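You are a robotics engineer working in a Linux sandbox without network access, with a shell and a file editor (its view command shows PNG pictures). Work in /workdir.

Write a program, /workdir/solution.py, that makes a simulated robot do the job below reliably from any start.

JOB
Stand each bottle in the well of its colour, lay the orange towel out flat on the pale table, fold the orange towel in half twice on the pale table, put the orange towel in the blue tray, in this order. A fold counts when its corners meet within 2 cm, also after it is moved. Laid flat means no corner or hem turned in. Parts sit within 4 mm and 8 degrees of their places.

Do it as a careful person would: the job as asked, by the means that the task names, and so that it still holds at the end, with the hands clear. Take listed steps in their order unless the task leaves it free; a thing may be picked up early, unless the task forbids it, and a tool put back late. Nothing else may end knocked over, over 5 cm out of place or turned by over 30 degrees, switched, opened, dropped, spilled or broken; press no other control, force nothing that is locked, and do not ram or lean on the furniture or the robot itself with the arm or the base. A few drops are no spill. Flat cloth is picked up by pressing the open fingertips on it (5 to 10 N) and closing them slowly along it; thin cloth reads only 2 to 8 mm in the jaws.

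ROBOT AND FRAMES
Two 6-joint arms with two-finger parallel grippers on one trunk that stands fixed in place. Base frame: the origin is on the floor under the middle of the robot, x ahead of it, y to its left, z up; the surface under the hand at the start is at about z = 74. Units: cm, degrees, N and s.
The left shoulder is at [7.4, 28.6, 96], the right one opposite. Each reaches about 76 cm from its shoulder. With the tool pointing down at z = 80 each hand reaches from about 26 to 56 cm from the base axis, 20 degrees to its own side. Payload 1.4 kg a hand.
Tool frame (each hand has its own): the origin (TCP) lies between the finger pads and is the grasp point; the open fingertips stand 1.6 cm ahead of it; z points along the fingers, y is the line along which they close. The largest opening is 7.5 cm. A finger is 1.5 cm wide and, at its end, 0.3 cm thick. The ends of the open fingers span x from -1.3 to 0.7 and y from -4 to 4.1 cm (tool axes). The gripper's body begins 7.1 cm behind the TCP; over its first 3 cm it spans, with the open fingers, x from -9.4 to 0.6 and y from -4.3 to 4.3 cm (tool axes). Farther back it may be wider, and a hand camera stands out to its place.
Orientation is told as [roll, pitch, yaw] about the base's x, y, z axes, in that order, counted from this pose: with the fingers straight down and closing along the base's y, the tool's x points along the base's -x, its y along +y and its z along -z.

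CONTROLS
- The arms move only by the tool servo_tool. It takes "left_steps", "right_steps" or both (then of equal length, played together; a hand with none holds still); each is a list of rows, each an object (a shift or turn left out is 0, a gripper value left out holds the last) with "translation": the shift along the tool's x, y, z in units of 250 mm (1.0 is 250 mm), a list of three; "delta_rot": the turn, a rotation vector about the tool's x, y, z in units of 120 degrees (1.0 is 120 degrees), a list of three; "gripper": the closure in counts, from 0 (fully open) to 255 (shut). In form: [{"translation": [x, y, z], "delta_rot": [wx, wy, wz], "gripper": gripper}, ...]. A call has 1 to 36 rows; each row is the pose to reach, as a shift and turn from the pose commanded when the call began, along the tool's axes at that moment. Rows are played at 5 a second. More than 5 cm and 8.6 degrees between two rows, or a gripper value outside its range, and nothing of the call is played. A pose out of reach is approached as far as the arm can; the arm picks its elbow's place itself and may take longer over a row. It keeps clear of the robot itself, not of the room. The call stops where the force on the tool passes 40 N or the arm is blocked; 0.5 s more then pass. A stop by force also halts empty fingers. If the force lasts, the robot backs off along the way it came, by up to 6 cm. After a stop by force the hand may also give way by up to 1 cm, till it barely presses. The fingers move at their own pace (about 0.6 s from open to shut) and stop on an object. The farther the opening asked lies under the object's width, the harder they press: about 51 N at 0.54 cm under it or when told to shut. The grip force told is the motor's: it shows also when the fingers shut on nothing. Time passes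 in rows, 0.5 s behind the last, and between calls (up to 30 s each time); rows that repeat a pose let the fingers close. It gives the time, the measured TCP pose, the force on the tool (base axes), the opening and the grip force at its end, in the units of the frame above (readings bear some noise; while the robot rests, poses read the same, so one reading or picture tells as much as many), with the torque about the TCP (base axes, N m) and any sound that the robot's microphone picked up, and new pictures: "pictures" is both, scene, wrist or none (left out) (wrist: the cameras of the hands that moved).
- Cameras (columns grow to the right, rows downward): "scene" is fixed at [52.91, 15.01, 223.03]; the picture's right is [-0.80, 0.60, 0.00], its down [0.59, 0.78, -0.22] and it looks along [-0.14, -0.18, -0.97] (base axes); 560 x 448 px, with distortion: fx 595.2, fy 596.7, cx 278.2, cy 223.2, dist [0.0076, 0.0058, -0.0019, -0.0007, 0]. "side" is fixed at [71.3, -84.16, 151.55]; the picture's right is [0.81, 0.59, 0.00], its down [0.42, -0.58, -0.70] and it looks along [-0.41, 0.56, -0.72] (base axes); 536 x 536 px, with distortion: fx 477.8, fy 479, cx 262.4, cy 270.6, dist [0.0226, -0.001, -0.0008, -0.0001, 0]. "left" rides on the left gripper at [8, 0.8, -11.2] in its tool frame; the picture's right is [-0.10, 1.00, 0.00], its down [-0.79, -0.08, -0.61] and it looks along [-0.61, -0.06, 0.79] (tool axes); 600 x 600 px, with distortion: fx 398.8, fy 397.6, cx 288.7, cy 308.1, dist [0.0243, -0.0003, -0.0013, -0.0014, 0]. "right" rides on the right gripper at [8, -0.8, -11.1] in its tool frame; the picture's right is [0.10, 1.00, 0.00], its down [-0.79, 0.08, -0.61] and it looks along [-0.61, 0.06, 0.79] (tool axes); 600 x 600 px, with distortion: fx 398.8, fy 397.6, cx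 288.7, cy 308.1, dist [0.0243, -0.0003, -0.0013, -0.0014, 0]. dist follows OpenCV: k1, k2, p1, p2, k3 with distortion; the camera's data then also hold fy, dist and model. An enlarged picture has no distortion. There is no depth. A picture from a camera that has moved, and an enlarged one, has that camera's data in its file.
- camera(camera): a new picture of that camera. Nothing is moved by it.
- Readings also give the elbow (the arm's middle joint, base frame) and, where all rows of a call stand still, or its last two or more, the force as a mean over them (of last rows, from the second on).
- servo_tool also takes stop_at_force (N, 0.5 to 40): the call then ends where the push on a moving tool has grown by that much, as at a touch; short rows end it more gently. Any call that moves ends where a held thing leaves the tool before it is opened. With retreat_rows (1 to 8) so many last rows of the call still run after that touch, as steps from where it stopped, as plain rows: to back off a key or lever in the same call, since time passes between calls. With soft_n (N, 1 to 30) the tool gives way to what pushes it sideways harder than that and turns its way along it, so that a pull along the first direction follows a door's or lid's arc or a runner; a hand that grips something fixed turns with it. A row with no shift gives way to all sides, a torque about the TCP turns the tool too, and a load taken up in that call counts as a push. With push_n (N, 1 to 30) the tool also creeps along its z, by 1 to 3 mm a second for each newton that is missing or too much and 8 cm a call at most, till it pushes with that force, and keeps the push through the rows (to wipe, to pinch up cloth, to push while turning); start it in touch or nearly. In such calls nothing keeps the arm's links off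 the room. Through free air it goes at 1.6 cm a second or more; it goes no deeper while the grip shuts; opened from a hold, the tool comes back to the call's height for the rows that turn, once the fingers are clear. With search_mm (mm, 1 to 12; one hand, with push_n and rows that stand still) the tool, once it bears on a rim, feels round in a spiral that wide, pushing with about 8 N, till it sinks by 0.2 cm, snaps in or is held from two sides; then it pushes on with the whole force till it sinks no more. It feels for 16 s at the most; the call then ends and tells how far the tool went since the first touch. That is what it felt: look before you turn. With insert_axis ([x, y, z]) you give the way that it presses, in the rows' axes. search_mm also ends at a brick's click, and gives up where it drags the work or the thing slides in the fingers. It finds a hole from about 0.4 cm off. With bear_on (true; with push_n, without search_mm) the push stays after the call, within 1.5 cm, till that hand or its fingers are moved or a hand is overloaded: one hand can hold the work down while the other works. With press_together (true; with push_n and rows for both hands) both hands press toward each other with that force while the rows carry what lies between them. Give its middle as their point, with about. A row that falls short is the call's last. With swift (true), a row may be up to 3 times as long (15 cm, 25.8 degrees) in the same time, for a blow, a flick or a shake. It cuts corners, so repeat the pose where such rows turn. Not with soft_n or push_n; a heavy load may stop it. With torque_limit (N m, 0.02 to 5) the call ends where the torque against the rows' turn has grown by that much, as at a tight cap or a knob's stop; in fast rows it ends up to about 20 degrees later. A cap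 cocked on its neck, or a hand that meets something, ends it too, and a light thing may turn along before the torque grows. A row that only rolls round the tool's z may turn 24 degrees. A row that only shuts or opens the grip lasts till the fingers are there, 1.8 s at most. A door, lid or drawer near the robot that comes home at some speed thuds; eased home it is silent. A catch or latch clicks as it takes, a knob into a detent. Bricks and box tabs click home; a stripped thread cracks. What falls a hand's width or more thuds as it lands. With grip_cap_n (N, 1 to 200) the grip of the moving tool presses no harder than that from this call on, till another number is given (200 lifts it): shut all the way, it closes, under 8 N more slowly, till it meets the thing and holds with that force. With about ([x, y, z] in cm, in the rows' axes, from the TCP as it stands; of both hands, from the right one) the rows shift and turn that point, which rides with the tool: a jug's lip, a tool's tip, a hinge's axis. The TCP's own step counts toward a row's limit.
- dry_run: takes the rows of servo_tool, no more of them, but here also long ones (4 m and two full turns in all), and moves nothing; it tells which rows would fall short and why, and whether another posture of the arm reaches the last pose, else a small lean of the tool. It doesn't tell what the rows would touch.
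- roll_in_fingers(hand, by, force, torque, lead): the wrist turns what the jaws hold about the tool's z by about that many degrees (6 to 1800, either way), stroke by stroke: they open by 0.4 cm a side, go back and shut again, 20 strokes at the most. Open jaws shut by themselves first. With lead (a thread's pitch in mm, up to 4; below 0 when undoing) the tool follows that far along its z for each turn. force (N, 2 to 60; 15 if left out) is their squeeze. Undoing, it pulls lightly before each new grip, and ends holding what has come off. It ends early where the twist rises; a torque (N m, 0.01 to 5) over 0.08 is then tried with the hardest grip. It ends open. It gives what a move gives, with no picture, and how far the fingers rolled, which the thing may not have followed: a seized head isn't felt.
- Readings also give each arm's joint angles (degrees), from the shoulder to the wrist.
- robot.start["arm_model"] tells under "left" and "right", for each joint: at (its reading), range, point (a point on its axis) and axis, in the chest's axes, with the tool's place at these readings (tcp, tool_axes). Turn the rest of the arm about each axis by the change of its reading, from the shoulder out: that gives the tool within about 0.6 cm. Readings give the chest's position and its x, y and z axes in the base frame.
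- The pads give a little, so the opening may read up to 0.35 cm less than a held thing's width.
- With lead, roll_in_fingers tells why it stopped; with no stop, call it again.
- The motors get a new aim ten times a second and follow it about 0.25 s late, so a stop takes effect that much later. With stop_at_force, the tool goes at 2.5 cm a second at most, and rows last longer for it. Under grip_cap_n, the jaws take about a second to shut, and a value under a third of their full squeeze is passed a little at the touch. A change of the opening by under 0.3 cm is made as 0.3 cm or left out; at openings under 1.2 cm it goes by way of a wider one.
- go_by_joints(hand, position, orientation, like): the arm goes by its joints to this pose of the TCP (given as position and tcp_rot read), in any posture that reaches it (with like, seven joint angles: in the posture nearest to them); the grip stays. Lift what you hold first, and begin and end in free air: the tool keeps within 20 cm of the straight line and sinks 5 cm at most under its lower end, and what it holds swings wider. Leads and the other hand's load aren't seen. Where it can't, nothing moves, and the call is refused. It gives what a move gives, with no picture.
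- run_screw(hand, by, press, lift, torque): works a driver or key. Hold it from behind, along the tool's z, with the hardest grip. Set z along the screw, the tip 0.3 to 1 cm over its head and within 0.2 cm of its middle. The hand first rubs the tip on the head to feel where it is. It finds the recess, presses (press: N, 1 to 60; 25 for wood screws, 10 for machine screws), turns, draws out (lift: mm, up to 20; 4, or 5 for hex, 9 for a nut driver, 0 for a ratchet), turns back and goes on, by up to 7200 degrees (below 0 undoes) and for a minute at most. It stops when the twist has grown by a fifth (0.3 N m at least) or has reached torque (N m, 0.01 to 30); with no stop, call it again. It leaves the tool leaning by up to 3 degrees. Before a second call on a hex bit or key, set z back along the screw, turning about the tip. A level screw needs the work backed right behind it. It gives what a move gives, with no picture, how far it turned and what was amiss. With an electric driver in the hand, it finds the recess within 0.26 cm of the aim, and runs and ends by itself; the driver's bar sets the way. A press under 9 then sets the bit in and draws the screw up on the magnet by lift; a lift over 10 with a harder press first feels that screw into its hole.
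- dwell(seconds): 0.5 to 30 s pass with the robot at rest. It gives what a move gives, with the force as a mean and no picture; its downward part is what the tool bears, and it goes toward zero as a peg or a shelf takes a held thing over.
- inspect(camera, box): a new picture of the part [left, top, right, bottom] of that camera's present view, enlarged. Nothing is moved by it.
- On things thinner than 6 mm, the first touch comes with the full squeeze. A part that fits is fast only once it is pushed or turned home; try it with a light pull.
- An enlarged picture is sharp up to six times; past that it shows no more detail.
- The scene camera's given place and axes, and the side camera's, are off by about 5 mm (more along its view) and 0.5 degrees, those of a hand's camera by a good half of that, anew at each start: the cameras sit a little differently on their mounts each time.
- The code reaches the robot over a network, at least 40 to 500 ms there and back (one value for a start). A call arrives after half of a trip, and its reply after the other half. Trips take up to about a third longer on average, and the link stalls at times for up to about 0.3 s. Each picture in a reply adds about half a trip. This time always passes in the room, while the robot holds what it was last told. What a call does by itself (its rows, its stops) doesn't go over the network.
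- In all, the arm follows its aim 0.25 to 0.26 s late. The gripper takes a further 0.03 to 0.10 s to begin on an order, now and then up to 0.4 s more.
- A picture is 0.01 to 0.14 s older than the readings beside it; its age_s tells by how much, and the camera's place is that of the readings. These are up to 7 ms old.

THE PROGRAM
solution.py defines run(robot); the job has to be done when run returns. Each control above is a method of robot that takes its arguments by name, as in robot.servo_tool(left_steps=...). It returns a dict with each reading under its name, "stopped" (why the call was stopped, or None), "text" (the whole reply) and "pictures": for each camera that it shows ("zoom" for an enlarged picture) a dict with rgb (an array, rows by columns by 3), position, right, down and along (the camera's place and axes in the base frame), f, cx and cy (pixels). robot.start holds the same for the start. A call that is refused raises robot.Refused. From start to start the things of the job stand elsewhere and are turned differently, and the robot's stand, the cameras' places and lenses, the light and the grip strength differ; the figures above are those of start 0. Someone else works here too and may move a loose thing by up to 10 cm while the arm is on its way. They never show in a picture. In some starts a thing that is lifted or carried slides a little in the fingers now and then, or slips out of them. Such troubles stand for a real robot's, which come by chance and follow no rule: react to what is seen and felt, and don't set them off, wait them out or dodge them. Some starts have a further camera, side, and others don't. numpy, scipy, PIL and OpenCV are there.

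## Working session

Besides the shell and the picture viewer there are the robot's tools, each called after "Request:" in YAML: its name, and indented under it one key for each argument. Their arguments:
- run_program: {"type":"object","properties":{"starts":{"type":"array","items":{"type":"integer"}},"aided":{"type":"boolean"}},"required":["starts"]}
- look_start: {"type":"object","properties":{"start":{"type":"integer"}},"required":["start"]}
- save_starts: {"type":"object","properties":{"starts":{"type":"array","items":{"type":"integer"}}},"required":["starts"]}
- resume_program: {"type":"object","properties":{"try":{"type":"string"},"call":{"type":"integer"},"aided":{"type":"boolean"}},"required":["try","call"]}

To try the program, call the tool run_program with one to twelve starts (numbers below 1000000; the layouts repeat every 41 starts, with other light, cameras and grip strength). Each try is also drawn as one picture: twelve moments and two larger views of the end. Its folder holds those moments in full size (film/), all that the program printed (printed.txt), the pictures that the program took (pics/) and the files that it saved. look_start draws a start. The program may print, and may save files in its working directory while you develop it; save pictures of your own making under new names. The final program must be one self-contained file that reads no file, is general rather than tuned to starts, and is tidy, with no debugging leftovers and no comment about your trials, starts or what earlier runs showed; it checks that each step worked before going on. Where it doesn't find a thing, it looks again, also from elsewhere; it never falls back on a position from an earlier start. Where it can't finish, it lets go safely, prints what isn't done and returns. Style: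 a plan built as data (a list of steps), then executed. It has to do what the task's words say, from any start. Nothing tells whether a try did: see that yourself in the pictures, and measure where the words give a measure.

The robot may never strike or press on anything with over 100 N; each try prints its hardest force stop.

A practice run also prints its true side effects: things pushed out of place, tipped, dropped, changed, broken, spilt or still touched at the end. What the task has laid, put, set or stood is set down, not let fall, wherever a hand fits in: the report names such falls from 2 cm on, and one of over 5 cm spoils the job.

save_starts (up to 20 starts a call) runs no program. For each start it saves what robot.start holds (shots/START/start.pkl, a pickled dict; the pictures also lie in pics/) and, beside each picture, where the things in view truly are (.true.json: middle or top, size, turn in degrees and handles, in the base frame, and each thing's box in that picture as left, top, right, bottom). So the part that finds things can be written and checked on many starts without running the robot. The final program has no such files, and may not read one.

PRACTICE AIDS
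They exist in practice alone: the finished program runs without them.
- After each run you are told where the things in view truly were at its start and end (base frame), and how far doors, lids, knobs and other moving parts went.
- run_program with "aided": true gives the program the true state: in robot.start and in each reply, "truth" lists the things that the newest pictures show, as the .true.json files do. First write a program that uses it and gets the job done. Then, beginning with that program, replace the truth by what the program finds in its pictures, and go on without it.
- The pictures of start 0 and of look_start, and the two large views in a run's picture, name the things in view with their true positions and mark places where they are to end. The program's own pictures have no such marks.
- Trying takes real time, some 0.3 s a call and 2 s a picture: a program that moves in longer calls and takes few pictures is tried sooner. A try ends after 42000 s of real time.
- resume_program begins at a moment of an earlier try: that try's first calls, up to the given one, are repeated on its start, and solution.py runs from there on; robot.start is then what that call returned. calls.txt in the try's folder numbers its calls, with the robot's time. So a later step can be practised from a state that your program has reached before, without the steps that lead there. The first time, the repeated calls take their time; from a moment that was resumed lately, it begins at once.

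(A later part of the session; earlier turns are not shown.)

```bash
cd /workdir; python3 dev/s.py 060_start7 5 380 154 175
```

```text
6
```

View /workdir/viz/a.jpg

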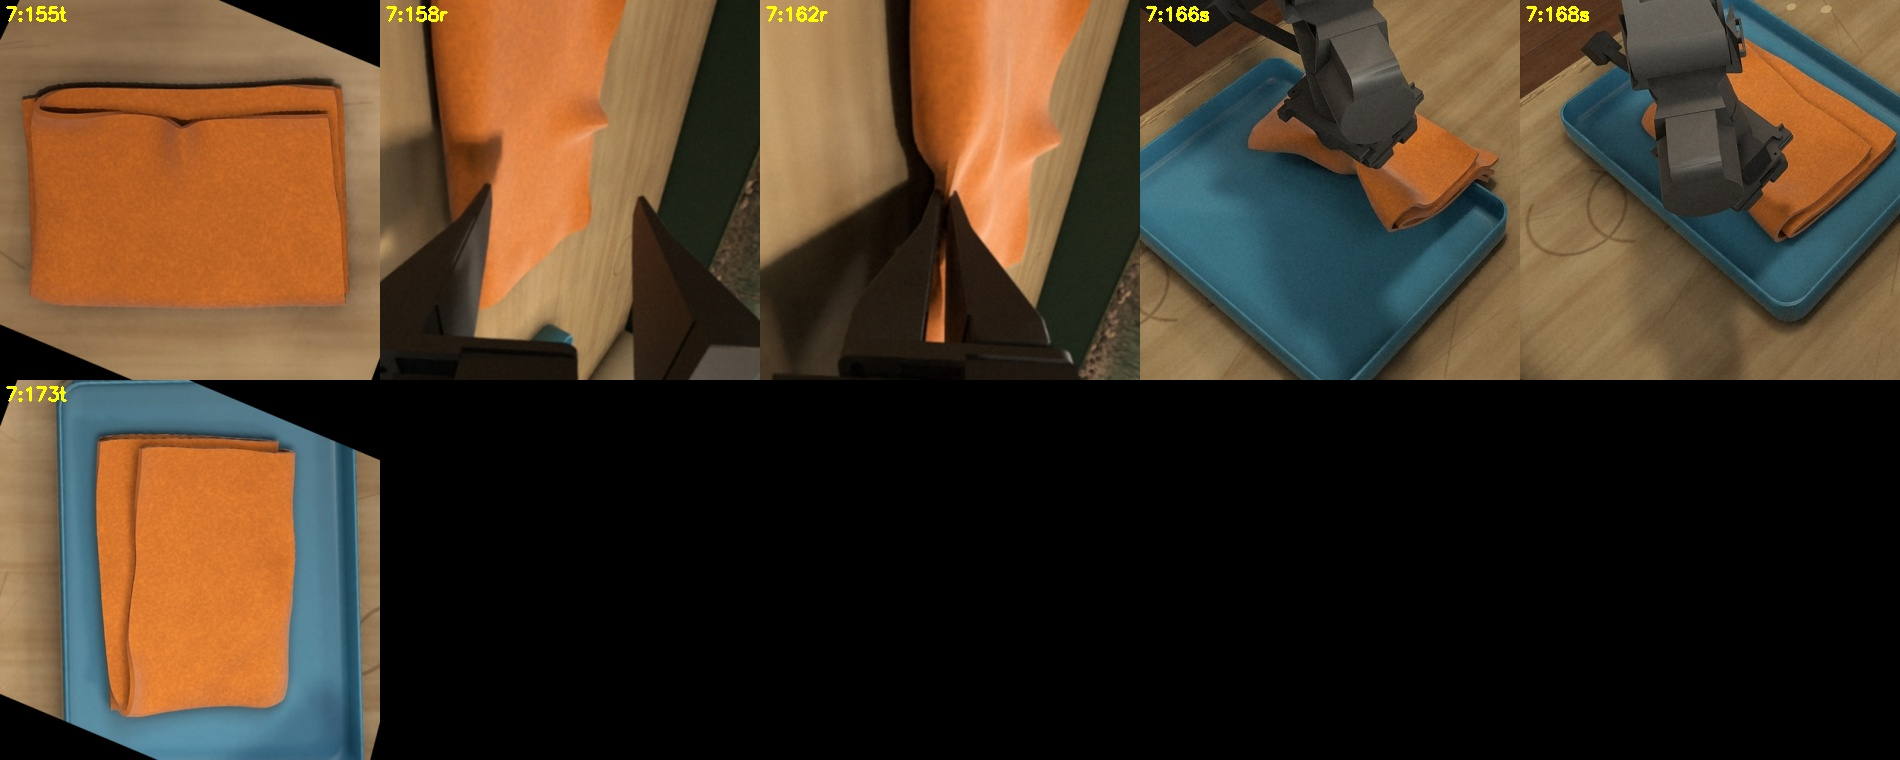

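```bash
cd /workdir
cat > dev/f5.py <<'EOF'
import sys,os,glob,re;sys.path.insert(0,'/workdir/dev');os.chdir('/tmp')
from v import *
from sol import *
for d in sorted(sum((glob.glob('/workdir/runs/'+a+'*') for a in sys.argv[1:]),[])):
    r=os.path.basename(d)
    if not os.path.exists(d+'/views.pkl'): continue
    L=open(d+'/log.txt').read();m=re.search(r'\[(\d+) \d+s\] spine',L)
    if not m: continue
    n0=int(m[1]);order=None;out=[];last=None
    for v in views(r):
        t=v.truth.get('orange towel')
        if not t or not n0-1<=v.n<n0+26: continue
        c=np.array(t['own_corners'])
        if order is None: k=c[:,2].argmin();order=[k,3-k,(3-k)^1,k^1]
        c=c[order];mid=c.mean(0)-np.array(t['centre']);b=heading(bearing(mid)+57);a=np.cross(b,UP)
        s='%s b12 %4.1f b34 %4.1f b14 %4.1f a %4.1f %4.1f %4.1f'%('H' if v.openings['right']<3 else 'o',(c[1]-c[0])@b,(c[2]-c[3])@b,(c[3]-c[0])@b,*((c[1:]-c[0])@a))
        if s!=last: out.append(s)
        last=s
    print(r,re.findall(r' w (\S+)',L[m.end():])[3:9]);print('   '+'\n   '.join(out))
EOF
python3 dev/f5.py 049 050 055 059 060
```

```text
050_start12 ['5.06', '5.06', '5.06', '6.55', '6.55', '4.97']
   o b12  1.3 b34  0.2 b14 -0.4 a -0.7  0.6 -0.9
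050_start16 ['0.67', '0.44', '0.39', '0.39', '4.51', '4.51']
   o b12  0.2 b34  1.5 b14 -2.2 a -0.5  0.7 -0.2
   H b12  0.2 b34  1.5 b14 -2.1 a -0.5  0.7 -0.2
   H b12  0.1 b34  1.4 b14 -2.0 a -0.6  0.5 -0.4
   o b12  0.4 b34  2.1 b14 -1.8 a -0.1  0.8  0.6
050_start19 ['0.67', '0.52', '0.5', '0.52', '4.52', '4.52']
   o b12  0.0 b34  2.1 b14 -1.5 a -0.4 -0.6 -2.1
   H b12  0.0 b34  2.0 b14 -1.5 a -0.4 -0.6 -2.0
   H b12  0.1 b34  1.6 b14 -1.1 a -0.4 -0.5 -2.1
   o b12  0.2 b34  2.5 b14 -1.6 a -0.1 -0.4 -1.0
050_start25 ['6.48', '0.68', '0.37', '0.37', '0.37', '4.46']
   o b12  0.5 b34  1.4 b14 -0.4 a -0.6 -0.2 -1.3
   H b12  0.5 b34  1.3 b14 -0.3 a -0.5 -0.1 -1.1
   H b12  0.6 b34  1.6 b14 -0.5 a -0.5 -0.2 -1.5
   o b12  0.4 b34  2.2 b14 -1.4 a -0.4 -0.2 -1.5
050_start27 ['5.03', '5.03', '5.03', '6.55', '6.55', '4.99']
   o b12  0.7 b34  1.2 b14 -0.6 a -1.3 -1.8 -2.1
055_start10 ['6.5', '0.75', '0.38', '0.38', '0.38', '4.47']
   o b12  1.2 b34  0.8 b14  0.4 a -1.7 -0.4 -1.0
   H b12  1.1 b34  0.7 b14  0.5 a -1.7 -0.3 -0.9
   H b12  1.2 b34  0.8 b14  0.3 a -1.8 -0.4 -1.0
   o b12  1.9 b34  1.6 b14  0.3 a -1.6  0.0 -0.4
055_start4 ['1.05', '0.71', '0.7', '0.71', '4.52', '4.52']
   o b12  0.9 b34  1.6 b14  0.6 a  0.0 -0.5 -0.6
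   H b12  0.9 b34  1.6 b14  0.5 a -0.0 -0.5 -0.6
   H b12  0.9 b34  1.5 b14  0.6 a  0.0 -0.5 -0.6
   o b12  1.4 b34  1.6 b14  1.4 a -0.1 -1.3 -1.0
055_start5 ['0.72', '0.64', '0.64', '0.64', '4.52', '4.52']
   o b12  1.1 b34  0.7 b14  1.1 a -0.9  0.4 -2.0
   H b12  1.1 b34  0.7 b14  1.2 a -0.8  0.4 -2.0
   H b12  1.1 b34  0.6 b14  1.2 a -0.8  0.4 -2.1
   o b12  1.8 b34  0.8 b14  1.5 a -0.5  0.8 -1.0
   o b12  1.8 b34  0.8 b14  1.5 a -0.5  0.9 -1.0
059_start13 ['6.51', '0.9', '0.78', '0.75', '0.75', '4.5']
   o b12  0.2 b34  1.8 b14 -0.3 a  0.4  0.3 -0.2
   H b12  0.3 b34  1.7 b14 -0.2 a  0.4  0.3 -0.1
   H b12  0.2 b34  1.8 b14 -0.2 a  0.5  0.3 -0.0
   o b12  0.5 b34  2.0 b14  0.1 a  0.2  0.4  0.9
059_start2 ['6.54', '0.79', '0.75', '0.74', '0.75', '4.51']
   o b12 -0.3 b34  2.4 b14 -1.2 a  1.1  0.8  0.5
   H b12 -0.2 b34  2.3 b14 -1.1 a  1.0  0.8  0.4
   H b12 -0.2 b34  2.1 b14 -0.9 a  0.9  0.5  0.2
   o b12  0.2 b34  2.4 b14 -0.9 a  0.8  0.2  0.2
059_start7 ['0.78', '0.7', '0.66', '0.66', '4.48', '4.48']
   o b12 -0.0 b34  1.8 b14 -0.8 a  0.2 -0.5 -0.7
   H b12 -0.0 b34  1.8 b14 -0.7 a  0.2 -0.4 -0.6
   H b12 -0.0 b34  1.7 b14 -0.6 a  0.2 -0.5 -0.8
   o b12  0.1 b34  2.0 b14 -1.4 a  0.2 -0.2 -0.1
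060_start7 ['6.54', '0.42', '0.35', '0.34', '0.34', '4.54']
   o b12  0.4 b34  1.9 b14 -1.3 a  0.2 -0.3 -0.7
   H b12  0.4 b34  1.9 b14 -1.3 a  0.2 -0.2 -0.6
   H b12  0.4 b34  1.8 b14 -1.2 a  0.2 -0.1 -0.6
   o b12  0.5 b34  3.3 b14 -2.6 a  0.4  0.2 -0.2
```

```bash
cd /workdir
cat > /tmp/e.py <<'EOF'
import sys; sys.path.insert(0,'dev')
from ed import *
fn('p8_towel','take_spine','''
def sloping(hand, yaw, line, place, tilt):
    """A station for a hand whose fingers, one above the other, lean along a line by tilt."""
    return {hand: Pose(placed(line, place), line.R @ attitude(yaw, 0, -np.sign(yaw) * tilt))}, 12


def take_spine(rig, room, spine):
    """Nip the folded towel's second crease like a book's spine; gives the hand's yaw to it.

    A deeper bite would take in more of the upper half than of the lower, and drag it askew.
    """
    hand, obstacles, widths = "left", room.obstacles(), np.r_[np.arange(6.5, 1.2, -0.5), 0]
    pinch = Pinch(placed(spine, [2.0, -3, 5.8]), bearing(spine.R[:, 0]), widths[0], 56.0)
    later = Pose(placed(spine, [3, 6, 5]), spine.R @ turn("yz", [36, -55]))
    cost, poses = plan_pinches(rig, {hand: pinch}, obstacles, 4, {hand: joined(later, inverted(spine))})
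    dbg("spine", cost, yaw_of(poses[hand].R), poses[hand].R[:, 2])  #dbg
    if np.isinf(cost):
        raise Trouble("the folded towel is out of reach")
    hover(rig, poses, obstacles, pinch.opening)
    confirm_towel(rig, room, hand, spine.p + 3.5 * UP)
    descend(rig, hand, poses[hand], 0.2)
    aim = rig.arms[hand].aim
    rig.move({hand: [closed_to(pinch, aim, max(width, 1)) for width in widths]}, opening=widths)
    check_hold(rig, [hand])
    dbg_hold(rig)  #dbg
    return yaw_to_cloth(pinch, aim)


def to_upper_finger(R):
    return R[..., 1] * np.sign(R[..., 2:, 1])


def plan_scoop(rig, obstacles, hems, lifter):
    """The cost, the yaw and the poses before and after the right hand's way under the hems."""
    yaw, tilt = combinations((90, -90), (60, 64, 68, 72))
    R = hems.R @ attitude(yaw, 0, -np.sign(yaw) * tilt)
    way = [tip_pose(placed(hems, [depth, 1.6, 0.9]) + FULL_OPENING / 2 * to_upper_finger(R), R)
           for depth in (-2.0, 3.8)]
    cost = ((tilt - 75) / 6) ** 2 + sum(
        awkwardness(rig, "right", poses, obstacles + [PLATE_BERTH], FULL_OPENING, lifter)
        for poses in (aloft(way[0]), *way))
    return cost.min(), yaw[cost.argmin()], [chosen(poses, cost.argmin()) for poses in way]


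def take_hems(rig, room):
    """Clamp all layers of the folded towel flat at its hems; gives the yaw and the hems' frame.

    The left hand turns the towel by its spine and lifts that, so that a finger can get underneath.
    """
    sheet, obstacles = fit_sheet(room.towel), room.obstacles()
    edges = [edge_between(sheet.corners[k - 1], sheet.corners[k]) for k in range(4)]
    k = np.argmax([edge.R[:, 0] @ heading(room.packet_facing) for edge in edges])
    nip = take_spine(rig, room, edges[k])

    def turned(edge, twist):
        return Pose(sheet.pose.p + turn("z", twist) @ (edge.p - sheet.pose.p), turn("z", twist) @ edge.R)

    def lifting(twist, height):
        return sloping("left", nip, turned(edges[k], twist), [1.4 + height ** 2 / 45, -3, height], 20)

    cost, yaw, way, twist = min(
        ((*plan_scoop(rig, obstacles, turned(edges[k - 3], twist), tip_pose(*lifting(twist, 3.5)[0]["left"])),
          twist) for twist in np.arange(-30, -91, -10) - bearing(edges[k].R[:, 0])),
        key=lambda plan: plan[0] + abs(plan[3]) / 100)
    dbg("scoop", cost, yaw, twist, way[0].R[:, 2])  #dbg
    if np.isinf(cost):
        raise Trouble("the folded towel's hems are out of reach")
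    room.packet_facing += twist
    carry(rig, [lifting(share * twist, 2.6) for share in (0, 0.33, 0.67, 1)] + [lifting(twist, 8.5)],
          obstacles, speed=5)
    hover(rig, {"right": way[0]}, obstacles, FULL_OPENING)
    descend(rig, "right", way[0], 0.25)
    if PICS: rig.hand_view("right")  #dbg
    under = shifted(rig.arms["right"].aim, way[1].p - way[0].p)
    rig.go("right", under, speed=6)
    if PICS: rig.hand_view("right")  #dbg
    carry(rig, [lifting(twist, 3.5)], obstacles, speed=6)
    widths = np.r_[np.arange(7.0, 1.2, -0.6), 0]
    rig.move({"right": [shifted(under, (max(width, 1.6) - FULL_OPENING) / 2 * to_upper_finger(under.R))
                        for width in widths]}, opening=widths)
    dbg_hold(rig, True)  #dbg
    rig.set_jaws(["left"], [1.5, 2.5, 3.5, 4.5])
    raise_hands(rig, obstacles, ["left"])
    make_way(rig, "left", obstacles)
    check_hold(rig, ["right"])
    return yaw, turned(edges[k - 3], twist)
''')
fn('p8_towel','put_in_tray','''
def put_in_tray(rig, room):
    """Carry the folded towel hanging from its hems, and lay it along the tray toward the robot."""
    yaw, hems = take_hems(rig, room)

    def along(line, *places):
        return [sloping("right", yaw, line, [ahead, 1.6, height], tilt) for ahead, height, tilt in places]

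    carry(rig, along(hems, (5, 8, 50), (10, 16, 28), (15, 28, 10)), room.obstacles(), speed=10)
    dbg_hold(rig, True)  #dbg
    for _ in range(3):
        tray = room.tray
        carry(rig, along(tray, (8, 28, 15)), room.obstacles(), speed=12)
        survey_tray(rig, room)
        if norm(room.tray.p - tray.p) < 2:
            break
    obstacles, room.packet_facing = room.obstacles(but=["tray"]) + tray_walls(room.tray), -90
    carry(rig, along(room.tray, (8, 19.5, 20), (2.5, 14, 35)), obstacles, speed=6)
    dbg_side(rig, 18)  #dbg
    carry(rig, along(room.tray, (-3, 8, 45), (-7, 2.2, 50)), obstacles, speed=7)
    dbg_hold(rig, True)  #dbg
    aim = rig.arms["right"].aim
    opened = shifted(aim, 1.9 * to_upper_finger(aim.R))
    rig.move({"right": [opened]}, speed=3, opening=[2, 3, 4, 5], loaded=True)
    rig.go("right", shifted(opened, -5.5 * aim.R[:, 2]), speed=8)
    survey_towel(rig, room, 4 * LAYER)
''')
s=open('dev/w1.py').read()
s=s.replace("F.hold=1;do('put'","F.hold=1;room.packet_facing=0;do('put'")
open('dev/w1.py','w').write(s)
EOF
python3 /tmp/e.py && grep -n "def find_tray" -A22 src/p4_see.py; python3 dev/build.py tt && ONLY=put timeout 550 dev/w.sh;  V=1 ONLY=put python3 dev/w1.py $(seq 0 29) | grep -E "^scoop|^spine|76.2 *\]" | grep -v "mv " | sed 's/array//g;s/\(\.[0-9]\)[0-9]*/\1/g' | cut -c1-70 | paste - - - 
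```

```text
228:def find_tray(view, hidden):
229-    region = hull_mask(view.rgb.shape, view.pixel(TABLE.corners()))
230-    scale = view.K[0, 0] / (view.pose.p[2] - TABLE_Z)
231-    parts = patches(morph(coloured(view, "pale blue") & region, cv2.MORPH_OPEN, 2), 12 * scale ** 2)
232-    if not parts or parts[0].sum() < 80 * scale ** 2:
233-        raise Trouble("the blue tray is not in sight")
234-    # An arm or the towel may cut the tray's picture in pieces.
235-    middles = [np.argwhere(part).mean(0) / scale for part in parts]
236-    mask = np.any([part for part, at in zip(parts, middles) if norm(at - middles[0]) < 32], axis=0)
237-    trace = view.point(np.argwhere(mask)[:, ::-1], TABLE_Z + TRAY_SIZE[2])
238-    middle, _, yaw = cv2.minAreaRect(trace[:, :2].astype(np.float32))
239-    misfit, pose = min((fit_outline(view, mask, TRAY, frame(at_height(middle, TABLE_Z), facing),
240-                                    np.array([20, 20, 0, 0, 0, 60]), hidden | coloured(view, "orange"))
241-                        for facing in (0, yaw, yaw + 90)), key=lambda fit: fit[0])
242-    dbg("tray", misfit, pose.p, bearing(pose.R[:, 0]))  #dbg
243-    if misfit > 0.8:
244-        raise Trouble("the blue tray cannot be made out")
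245-    return frame(pose.p, (bearing(pose.R[:, 0]) + 90) % 180 - 90)
246-
247-
248-def slab(pose, size, rounding=0.0):
249-    return Box(shifted(pose, size[2] / 2 * UP), size / 2 - rounding, rounding)
250-
2684 lines
0 0 gap 4.0 [ 23.8 -11. ] 4.0 [('put', "the folded towel's hems are out of reach")] 11s sim 0s cpu
1 0 gap 5.9 [ 23.  -14.5] 0.0 [('put', "the folded towel's hems are out of reach")] 11s sim 0s cpu
2 0 gap 4.5 [ 23.8 -13. ] -4.0 [('put', "the folded towel's hems are out of reach")] 12s sim 0s cpu
3 0 gap 4.1 [ 23.8 -16.5] -4.0 [('put', "the folded towel's hems are out of reach")] 11s sim 1s cpu
4 0 gap 5.8 [ 23. -12.] 0.0 [('put', "the folded towel's hems are out of reach")] 12s sim 0s cpu
5 6 gap 4.6 [ 23. -15.] 0.0 [('put', "the folded towel's hems are out of reach")] 13s sim 1s cpu
6 4.5 gap 4.8 [23.8 -6.5] -4.0 [('put', "the folded towel's hems are out of reach")] 12s sim 0s cpu
7 0 gap 5.7 [ 23. -11.] 0.0 [('put', "the folded towel's hems are out of reach")] 12s sim 0s cpu
8 10 gap 3.9 [ 23.8 -18.5] 4.0 [('put', "the folded towel's hems are out of reach")] 11s sim 1s cpu
9 0 gap 5.8 [ 23.  -17.5] 0.0 [('put', "the folded towel's hems are out of reach")] 11s sim 1s cpu
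10 0 gap 5.8 [23.  -9.5] 0.0 [('put', "the folded towel's hems are out of reach")] 11s sim 1s cpu
11 0 gap 5.7 [ 23. -15.] 0.0 [('put', "the folded towel's hems are out of reach")] 12s sim 0s cpu
12 6 gap 4.5 [ 23.8 -12.5] -4.0 [('put', "the folded towel's hems are out of reach")] 12s sim 1s cpu
13 0 gap 4.7 [ 23.8 -12. ] -4.0 [('put', "the folded towel's hems are out of reach")] 12s sim 0s cpu
14 6 gap 4.7 [ 23. -13.] 0.0 [('put', "the folded towel's hems are out of reach")] 11s sim 1s cpu
15 0 gap 6.1 [ 23.  -11.5] 0.0 [('put', "the folded towel's hems are out of reach")] 11s sim 0s cpu
16 0 gap 5.9 [23.  -6.5] 0.0 [('put', "the folded towel's hems are out of reach")] 11s sim 0s cpu
17 0 gap 5.9 [23. -5.] 0.0 [('put', "the folded towel's hems are out of reach")] 11s sim 1s cpu
18 0 gap 6.0 [ 23.  -16.5] 0.0 [('put', "the folded towel's hems are out of reach")] 16s sim 1s cpu
19 0 gap 6.3 [23.  -4.5] 0.0 [('put', "the folded towel's hems are out of reach")] 12s sim 1s cpu
20 6 gap 4.9 [ 23.  -16.5] 0.0 [('put', "the folded towel's hems are out of reach")] 11s sim 1s cpu
21 0 gap 5.3 [23.  -8.5] 0.0 [('put', "the folded towel's hems are out of reach")] 11s sim 0s cpu
22 0 gap 5.7 [ 23. -13.] 0.0 [('put', "the folded towel's hems are out of reach")] 11s sim 1s cpu
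23 0 gap 5.5 [ 23.8 -19.5] -4.0 [('put', "the folded towel's hems are out of reach")] 11s sim 1s cpu
24 4.5 gap 4.7 [ 23. -19.] 0.0 [('put', "the folded towel's hems are out of reach")] 14s sim 1s cpu
25 0 gap 5.9 [23. -8.] 0.0 [('put', "the folded towel's hems are out of reach")] 11s sim 0s cpu
26 3 gap 4.6 [ 23. -13.] 0.0 [('put', "the folded towel's hems are out of reach")] 11s sim 1s cpu
27 4.5 gap 4.4 [24.6 -3.5] -8.0 [('put', "the folded towel's hems are out of reach")] 14s sim 1s cpu
28 0 gap 5.5 [23. -8.] 0.0 [('put', "the folded towel's hems are out of reach")] 11s sim 0s cpu
29 7.5 gap 5.1 [ 23.8 -14.5] 4.0 [('put', "the folded towel's hems are out of reach")] 13s sim 1s cpu
spine 0.0 -80.9 [ 0.8  0.1 -0.5]	scoop inf 90.0 -39.0 [ 0.4  0.7 -0.5 ]	spine 0.0 -88.1 [ 0.8 -0.0 -0.5]
scoop inf 90.0 -35.0 [ 0.4  0.7 -0.5 ]	spine 0.0 -92.1 [ 0.8 -0.0 -0.5]	scoop inf 90.0 -31.0 [ 0.4  0.7 -0.5 ]
spine 0.2 -95.3 [ 0.8 -0.1 -0.5]	scoop inf 90.0 -31.0 [ 0.4  0.7 -0.5 ]	spine 0.0 -85.0 [ 0.8  0.0 -0.5]
scoop inf 90.0 -35.0 [ 0.4  0.7 -0.5 ]	spine 0.1 -88.1 [ 0.8 -0.0 -0.5]	scoop inf 90.0 -35.0 [ 0.4  0.7 -0.5 ]
spine 0.0 -89.0 [ 0.8  0.0 -0.5]	scoop inf 90.0 -31.0 [ 0.4  0.7 -0.5 ]	spine 0.0 -85.0 [ 0.8  0.0 -0.5]
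scoop inf 90.0 -35.0 [ 0.4  0.7 -0.5 ]	spine 0.5 -90.6 [ 0.8 -0.1 -0.5]	scoop inf 90.0 -39.0 [ 0.4  0.7 -0.5 ]
spine 0.2 -91.3 [ 0.8 -0.1 -0.5]	scoop inf 90.0 -35.0 [ 0.4  0.7 -0.5 ]	spine 0.0 -85.0 [ 0.8  0.0 -0.5]
scoop inf 90.0 -35.0 [ 0.4  0.7 -0.5 ]	spine 0.1 -88.1 [ 0.8 -0.0 -0.5]	scoop inf 90.0 -35.0 [ 0.4  0.7 -0.5 ]
spine 0.0 -92.1 [ 0.8 -0.0 -0.5]	scoop inf 90.0 -31.0 [ 0.4  0.7 -0.5 ]	spine 0.0 -89.0 [ 0.8  0.0 -0.5]
scoop inf 90.0 -31.0 [ 0.4  0.7 -0.5 ]	spine 0.0 -88.1 [ 0.8 -0.0 -0.5]	scoop inf 90.0 -35.0 [ 0.4  0.7 -0.5 ]
spine 0.0 -85.0 [ 0.8  0.0 -0.5]	scoop inf 90.0 -35.0 [ 0.4  0.7 -0.5 ]	spine 0.0 -85.0 [ 0.8  0.0 -0.5]
scoop inf 90.0 -35.0 [ 0.4  0.7 -0.5 ]	spine 0.0 -85.0 [ 0.8  0.0 -0.5]	scoop inf 90.0 -35.0 [ 0.4  0.7 -0.5 ]
spine 0.2 -91.3 [ 0.8 -0.1 -0.5]	scoop inf 90.0 -35.0 [ 0.4  0.7 -0.5 ]	spine 0.0 -85.0 [ 0.8  0.0 -0.5]
scoop inf 90.0 -35.0 [ 0.4  0.7 -0.5 ]	spine 0.2 -91.3 [ 0.8 -0.1 -0.5]	scoop inf 90.0 -35.0 [ 0.4  0.7 -0.5 ]
spine 0.0 -85.0 [ 0.8  0.0 -0.5]	scoop inf 90.0 -35.0 [ 0.4  0.7 -0.5 ]	spine 0.0 -88.1 [ 0.8 -0.0 -0.5]
scoop inf 90.0 -35.0 [ 0.4  0.7 -0.5 ]	spine 30.5 -98.6 [ 0.7 -0.3  -0.5]	scoop inf 90.0 -31.0 [ 0.4  0.7 -0.5 ]
spine 0.5 -94.6 [ 0.8 -0.2 -0.5]	scoop inf 90.0 -35.0 [ 0.4  0.7 -0.5 ]	spine 0.0 -85.0 [ 0.8  0.0 -0.5]
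scoop inf 90.0 -35.0 [ 0.4  0.7 -0.5 ]	spine 0.0 -88.1 [ 0.8 -0.0 -0.5]	scoop inf 90.0 -35.0 [ 0.4  0.7 -0.5 ]
spine 0.0 -92.9 [ 0.8 -0.0 -0.5]	scoop inf 90.0 -27.0 [ 0.4  0.7 -0.5 ]	spine 0.0 -85.0 [ 0.8  0.0 -0.5]
scoop inf 90.0 -35.0 [ 0.4  0.7 -0.5 ]	spine 0.1 -84.1 [ 0.8  0.0 -0.5]	scoop inf 90.0 -39.0 [ 0.4  0.7 -0.5 ]
```

```bash
cd /workdir; wc -l src/*.py; cat dev/w.sh; cat dev/w1.py
```

```text
     1 src/all.py
    77 src/dbg.py
    22 src/e1.py
    22 src/e2.py
    26 src/e3.py
    74 src/lib0.py
   105 src/old_p6.py
   516 src/p1_base.py
   190 src/p2_reach.py
   150 src/p3_calibrate.py
   289 src/p4_see.py
   332 src/p5_bottles.py
   122 src/p6_towel_see.py
   198 src/p7_cloth.py
   724 src/p8_towel.py
    84 src/p9_job.py
    13 src/res.py
    57 src/t1.py
    14 src/t10.py
    11 src/t11.py
    23 src/t12.py
    29 src/t13.py
     5 src/t14.py
     9 src/t15.py
    19 src/t16.py
     7 src/t17.py
     5 src/t18.py
     5 src/t19.py
    27 src/t2.py
    30 src/t20.py
    26 src/t21.py
    42 src/t22.py
    40 src/t23.py
    38 src/t24.py
    21 src/t25.py
    19 src/t26.py
    19 src/t27.py
    22 src/t28.py
     5 src/t29.py
    40 src/t3.py
    42 src/t4.py
    40 src/t5.py
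    35 src/t6.py
    37 src/t7.py
    19 src/t8.py
    15 src/t9.py
     2 src/tb.py
    29 src/tcommon.py
    30 src/tfold.py
     2 src/tt.py
  3709 total
#!/bin/bash
export OMP_NUM_THREADS=1 OPENBLAS_NUM_THREADS=1; cd /workdir
(python3 dev/w1.py $(seq 0 14) > /tmp/a.txt 2>&1 & python3 dev/w1.py $(seq 15 29) > /tmp/b.txt 2>&1; wait); cat /tmp/a.txt /tmp/b.txt | awk '/!!/{n++; if(n<=2)print; next}{if(n||$0!~/\[\]/)print;n=0}' | cut -c1-200
# offline: towel motions with ideal perception
import sys,time,os; sys.path.insert(0,'/workdir/dev');os.chdir('/tmp')
from b1 import *
from v import views
def sheet(pose,l,w):
    r=placed(pose,rectangle(l,w));P=np.vstack([np.linspace(a,b,int(norm(a-b)*4),endpoint=False) for a,b in zip(r,np.roll(r,-1,0))]);return Outline(P,np.ones(len(P),bool))
v=[v for v in views('006_start7') if v.n==26][0];heap=find_towel(v,lambda P:P[:,0]<0)
S={}
sol.VERBOSE=os.environ.get("V")
sol.survey_towel=lambda rig,room,h=0:(raise_hands(rig,room.obstacles()),clear_view(rig,WORK_AREA.points(),room.obstacles()))
sol.confirm_towel=lambda *a:0;sol.survey_tray=lambda *a:0
sol.find_far_edge=lambda o,near,w:Pose(placed(near,[44 if w==TOWEL_WIDTH else 39 if near.R[0,0]<0 else 30,0,0]),near.R)
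sol.find_crease=lambda *a:np.zeros(2);sol.find_towel=lambda *a:room.towel
_carry=sol.carry
def carry2(rig,st,ob,*a,**k):
    if 'stop_at_force' in k:
        t,f=st[0];m=(t['left'].p+t['right'].p)/2;sp=next(S['spans']);st=[({h:Pose(m+unit(p.p-m)*sp/2,p.R) for h,p in t.items()},f)]
    _carry(rig,st,ob,*a,**k)
sol.carry=carry2
_sl=sol.slide_towel
def sl(rig,room,now,t,p,h):
    _sl(rig,room,now,t,p,h);room.towel=sheet(Pose(placed(lane,[16.3,0,0]),lane.R),44.8,29.3)
sol.slide_towel=sl
_catch=sol.catch_lowest
def catch2(*a): _catch(*a);S['L'].pop(0)
sol.catch_lowest=catch2
Rig.hand_view=lambda r,h:r.arms[h].camera_pose(r.arms[h].read,r.arms[h].errors)
sol.sight_lowest=lambda cam:(cam.p,unit(max((a.tip for a in rig.arms.values()),key=lambda p:p[2])-S['L'][0]*UP+(3+s%4)*heading(s*77)-cam.p))
_ex=sol.exchange_corner
def ex(rig,room,lane,yaws,hand): S['side']=HANDS[hand];r=_ex(rig,room,lane,yaws,hand);S['side']=0;return r
sol.exchange_corner=ex
_dbg=sol.dbg
def dbg2(*a):
    _dbg(*a)
    if a[0]=='MISHAP': out.append(str(a[1]))
sol.dbg=dbg2
Rig.look=lambda s,p:None
sol.PICS=False
for s in map(int,sys.argv[1:]) if sys.argv[1:] else range(30):
    room=true_room(s);room.bottles={c:room.over_well(c,-WELL_DEPTH) for c in COLOURS};F=Fake(s);rig=Rig(F)
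    room.tray=frame(room.tray.p,(bearing(room.tray.R[:,0])+90)%180-90);out=[];t0=time.time()
    def do(n,f):
        if os.environ.get('ONLY') and n not in os.environ['ONLY'].split(','): return
        try: sol.survey_towel(rig,room);f()
        except Trouble as e: out.append((n,str(e)))
    by=0 if spare_room(room)>3.6 else next((by for by in (3, 4.5, 6, 7.5, 9) if spare_room(room, by) > 4.3), 10)
    if by: do('push',lambda:push_tray(rig,room,by));room.tray=shifted(room.tray,-by*room.tray.R[:,1])
    gap,lane=plan_lane(room.obstacles())
    room.towel=heap._replace(points=heap.points-heap.points.mean(0)+at_height(common.truth(s)['orange towel']['centre'],74))
    def diamond(p,f): return sheet(frame(placed(lane,p)+7*heading(bearing(lane.R[:,0])+f),bearing(lane.R[:,0])+f+45),10,10)
    sol.find_towel=lambda *a:diamond([6+s%3*3,S['side']*(14-s%4*2),0],-45*S['side']) if S.get('side') else room.towel
    seq=iter([diamond([6+s%3*3,-14+s%4*2,0],45)]);S['spans']=iter([25]);S['L']=[50] if s%2 else [28+s%5*4,50,51]
    do('short',lambda:flatten_towel(rig,room))
    seq=iter([diamond([8,-12,0],45)]*2);S['spans']=iter([42,25]);S['L']=[30+s%5*3,44,50,49,50] if s%2 else [52,49]
    room.towel=sheet(frame(placed(lane,[36,-8,0]),30),20,20);room.laid=shake_out;do('far',lambda:flatten_towel(rig,room))
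    room.laid=None;seq=iter([])
    room.towel=sheet(Pose(placed(lane,[24,0,0]),lane.R),32,29.3)
    do('shake1',lambda:flatten_towel(rig,room))
    room.laid=shake_out;do('draw',lambda:flatten_towel(rig,room))
    room.towel=sheet(Pose(placed(lane,[20.2,0,0]),lane.R),44.8,29.8);do('fold1',lambda:halve_towel(rig,room))
    room.towel=sheet(Pose(placed(lane,[19,0,0]),lane.R),22.2,29.8);do('turn',lambda:turn_towel(rig,room))
    R=lane.R@turn('z',5)
    room.towel=sheet(Pose(placed(lane,[18.5,-0.5,0]),R),29.8,22.2);do('fold2',lambda:fold_towel(rig,room,SECOND_FOLD))
    room.towel=sheet(Pose(placed(lane,[26,0,0]),R),14.8,22.2);F.hold=1;room.packet_facing=0;do('put',lambda:put_in_tray(rig,room))
    if by: do('back',lambda:push_tray(rig,room,-by))
    print(s,by,'gap %.1f'%gap,lane.p[:2],bearing(lane.R[:,0]).round(),out,'%.0fs sim %.0fs cpu'%(F.t,time.time()-t0),flush=True)
```

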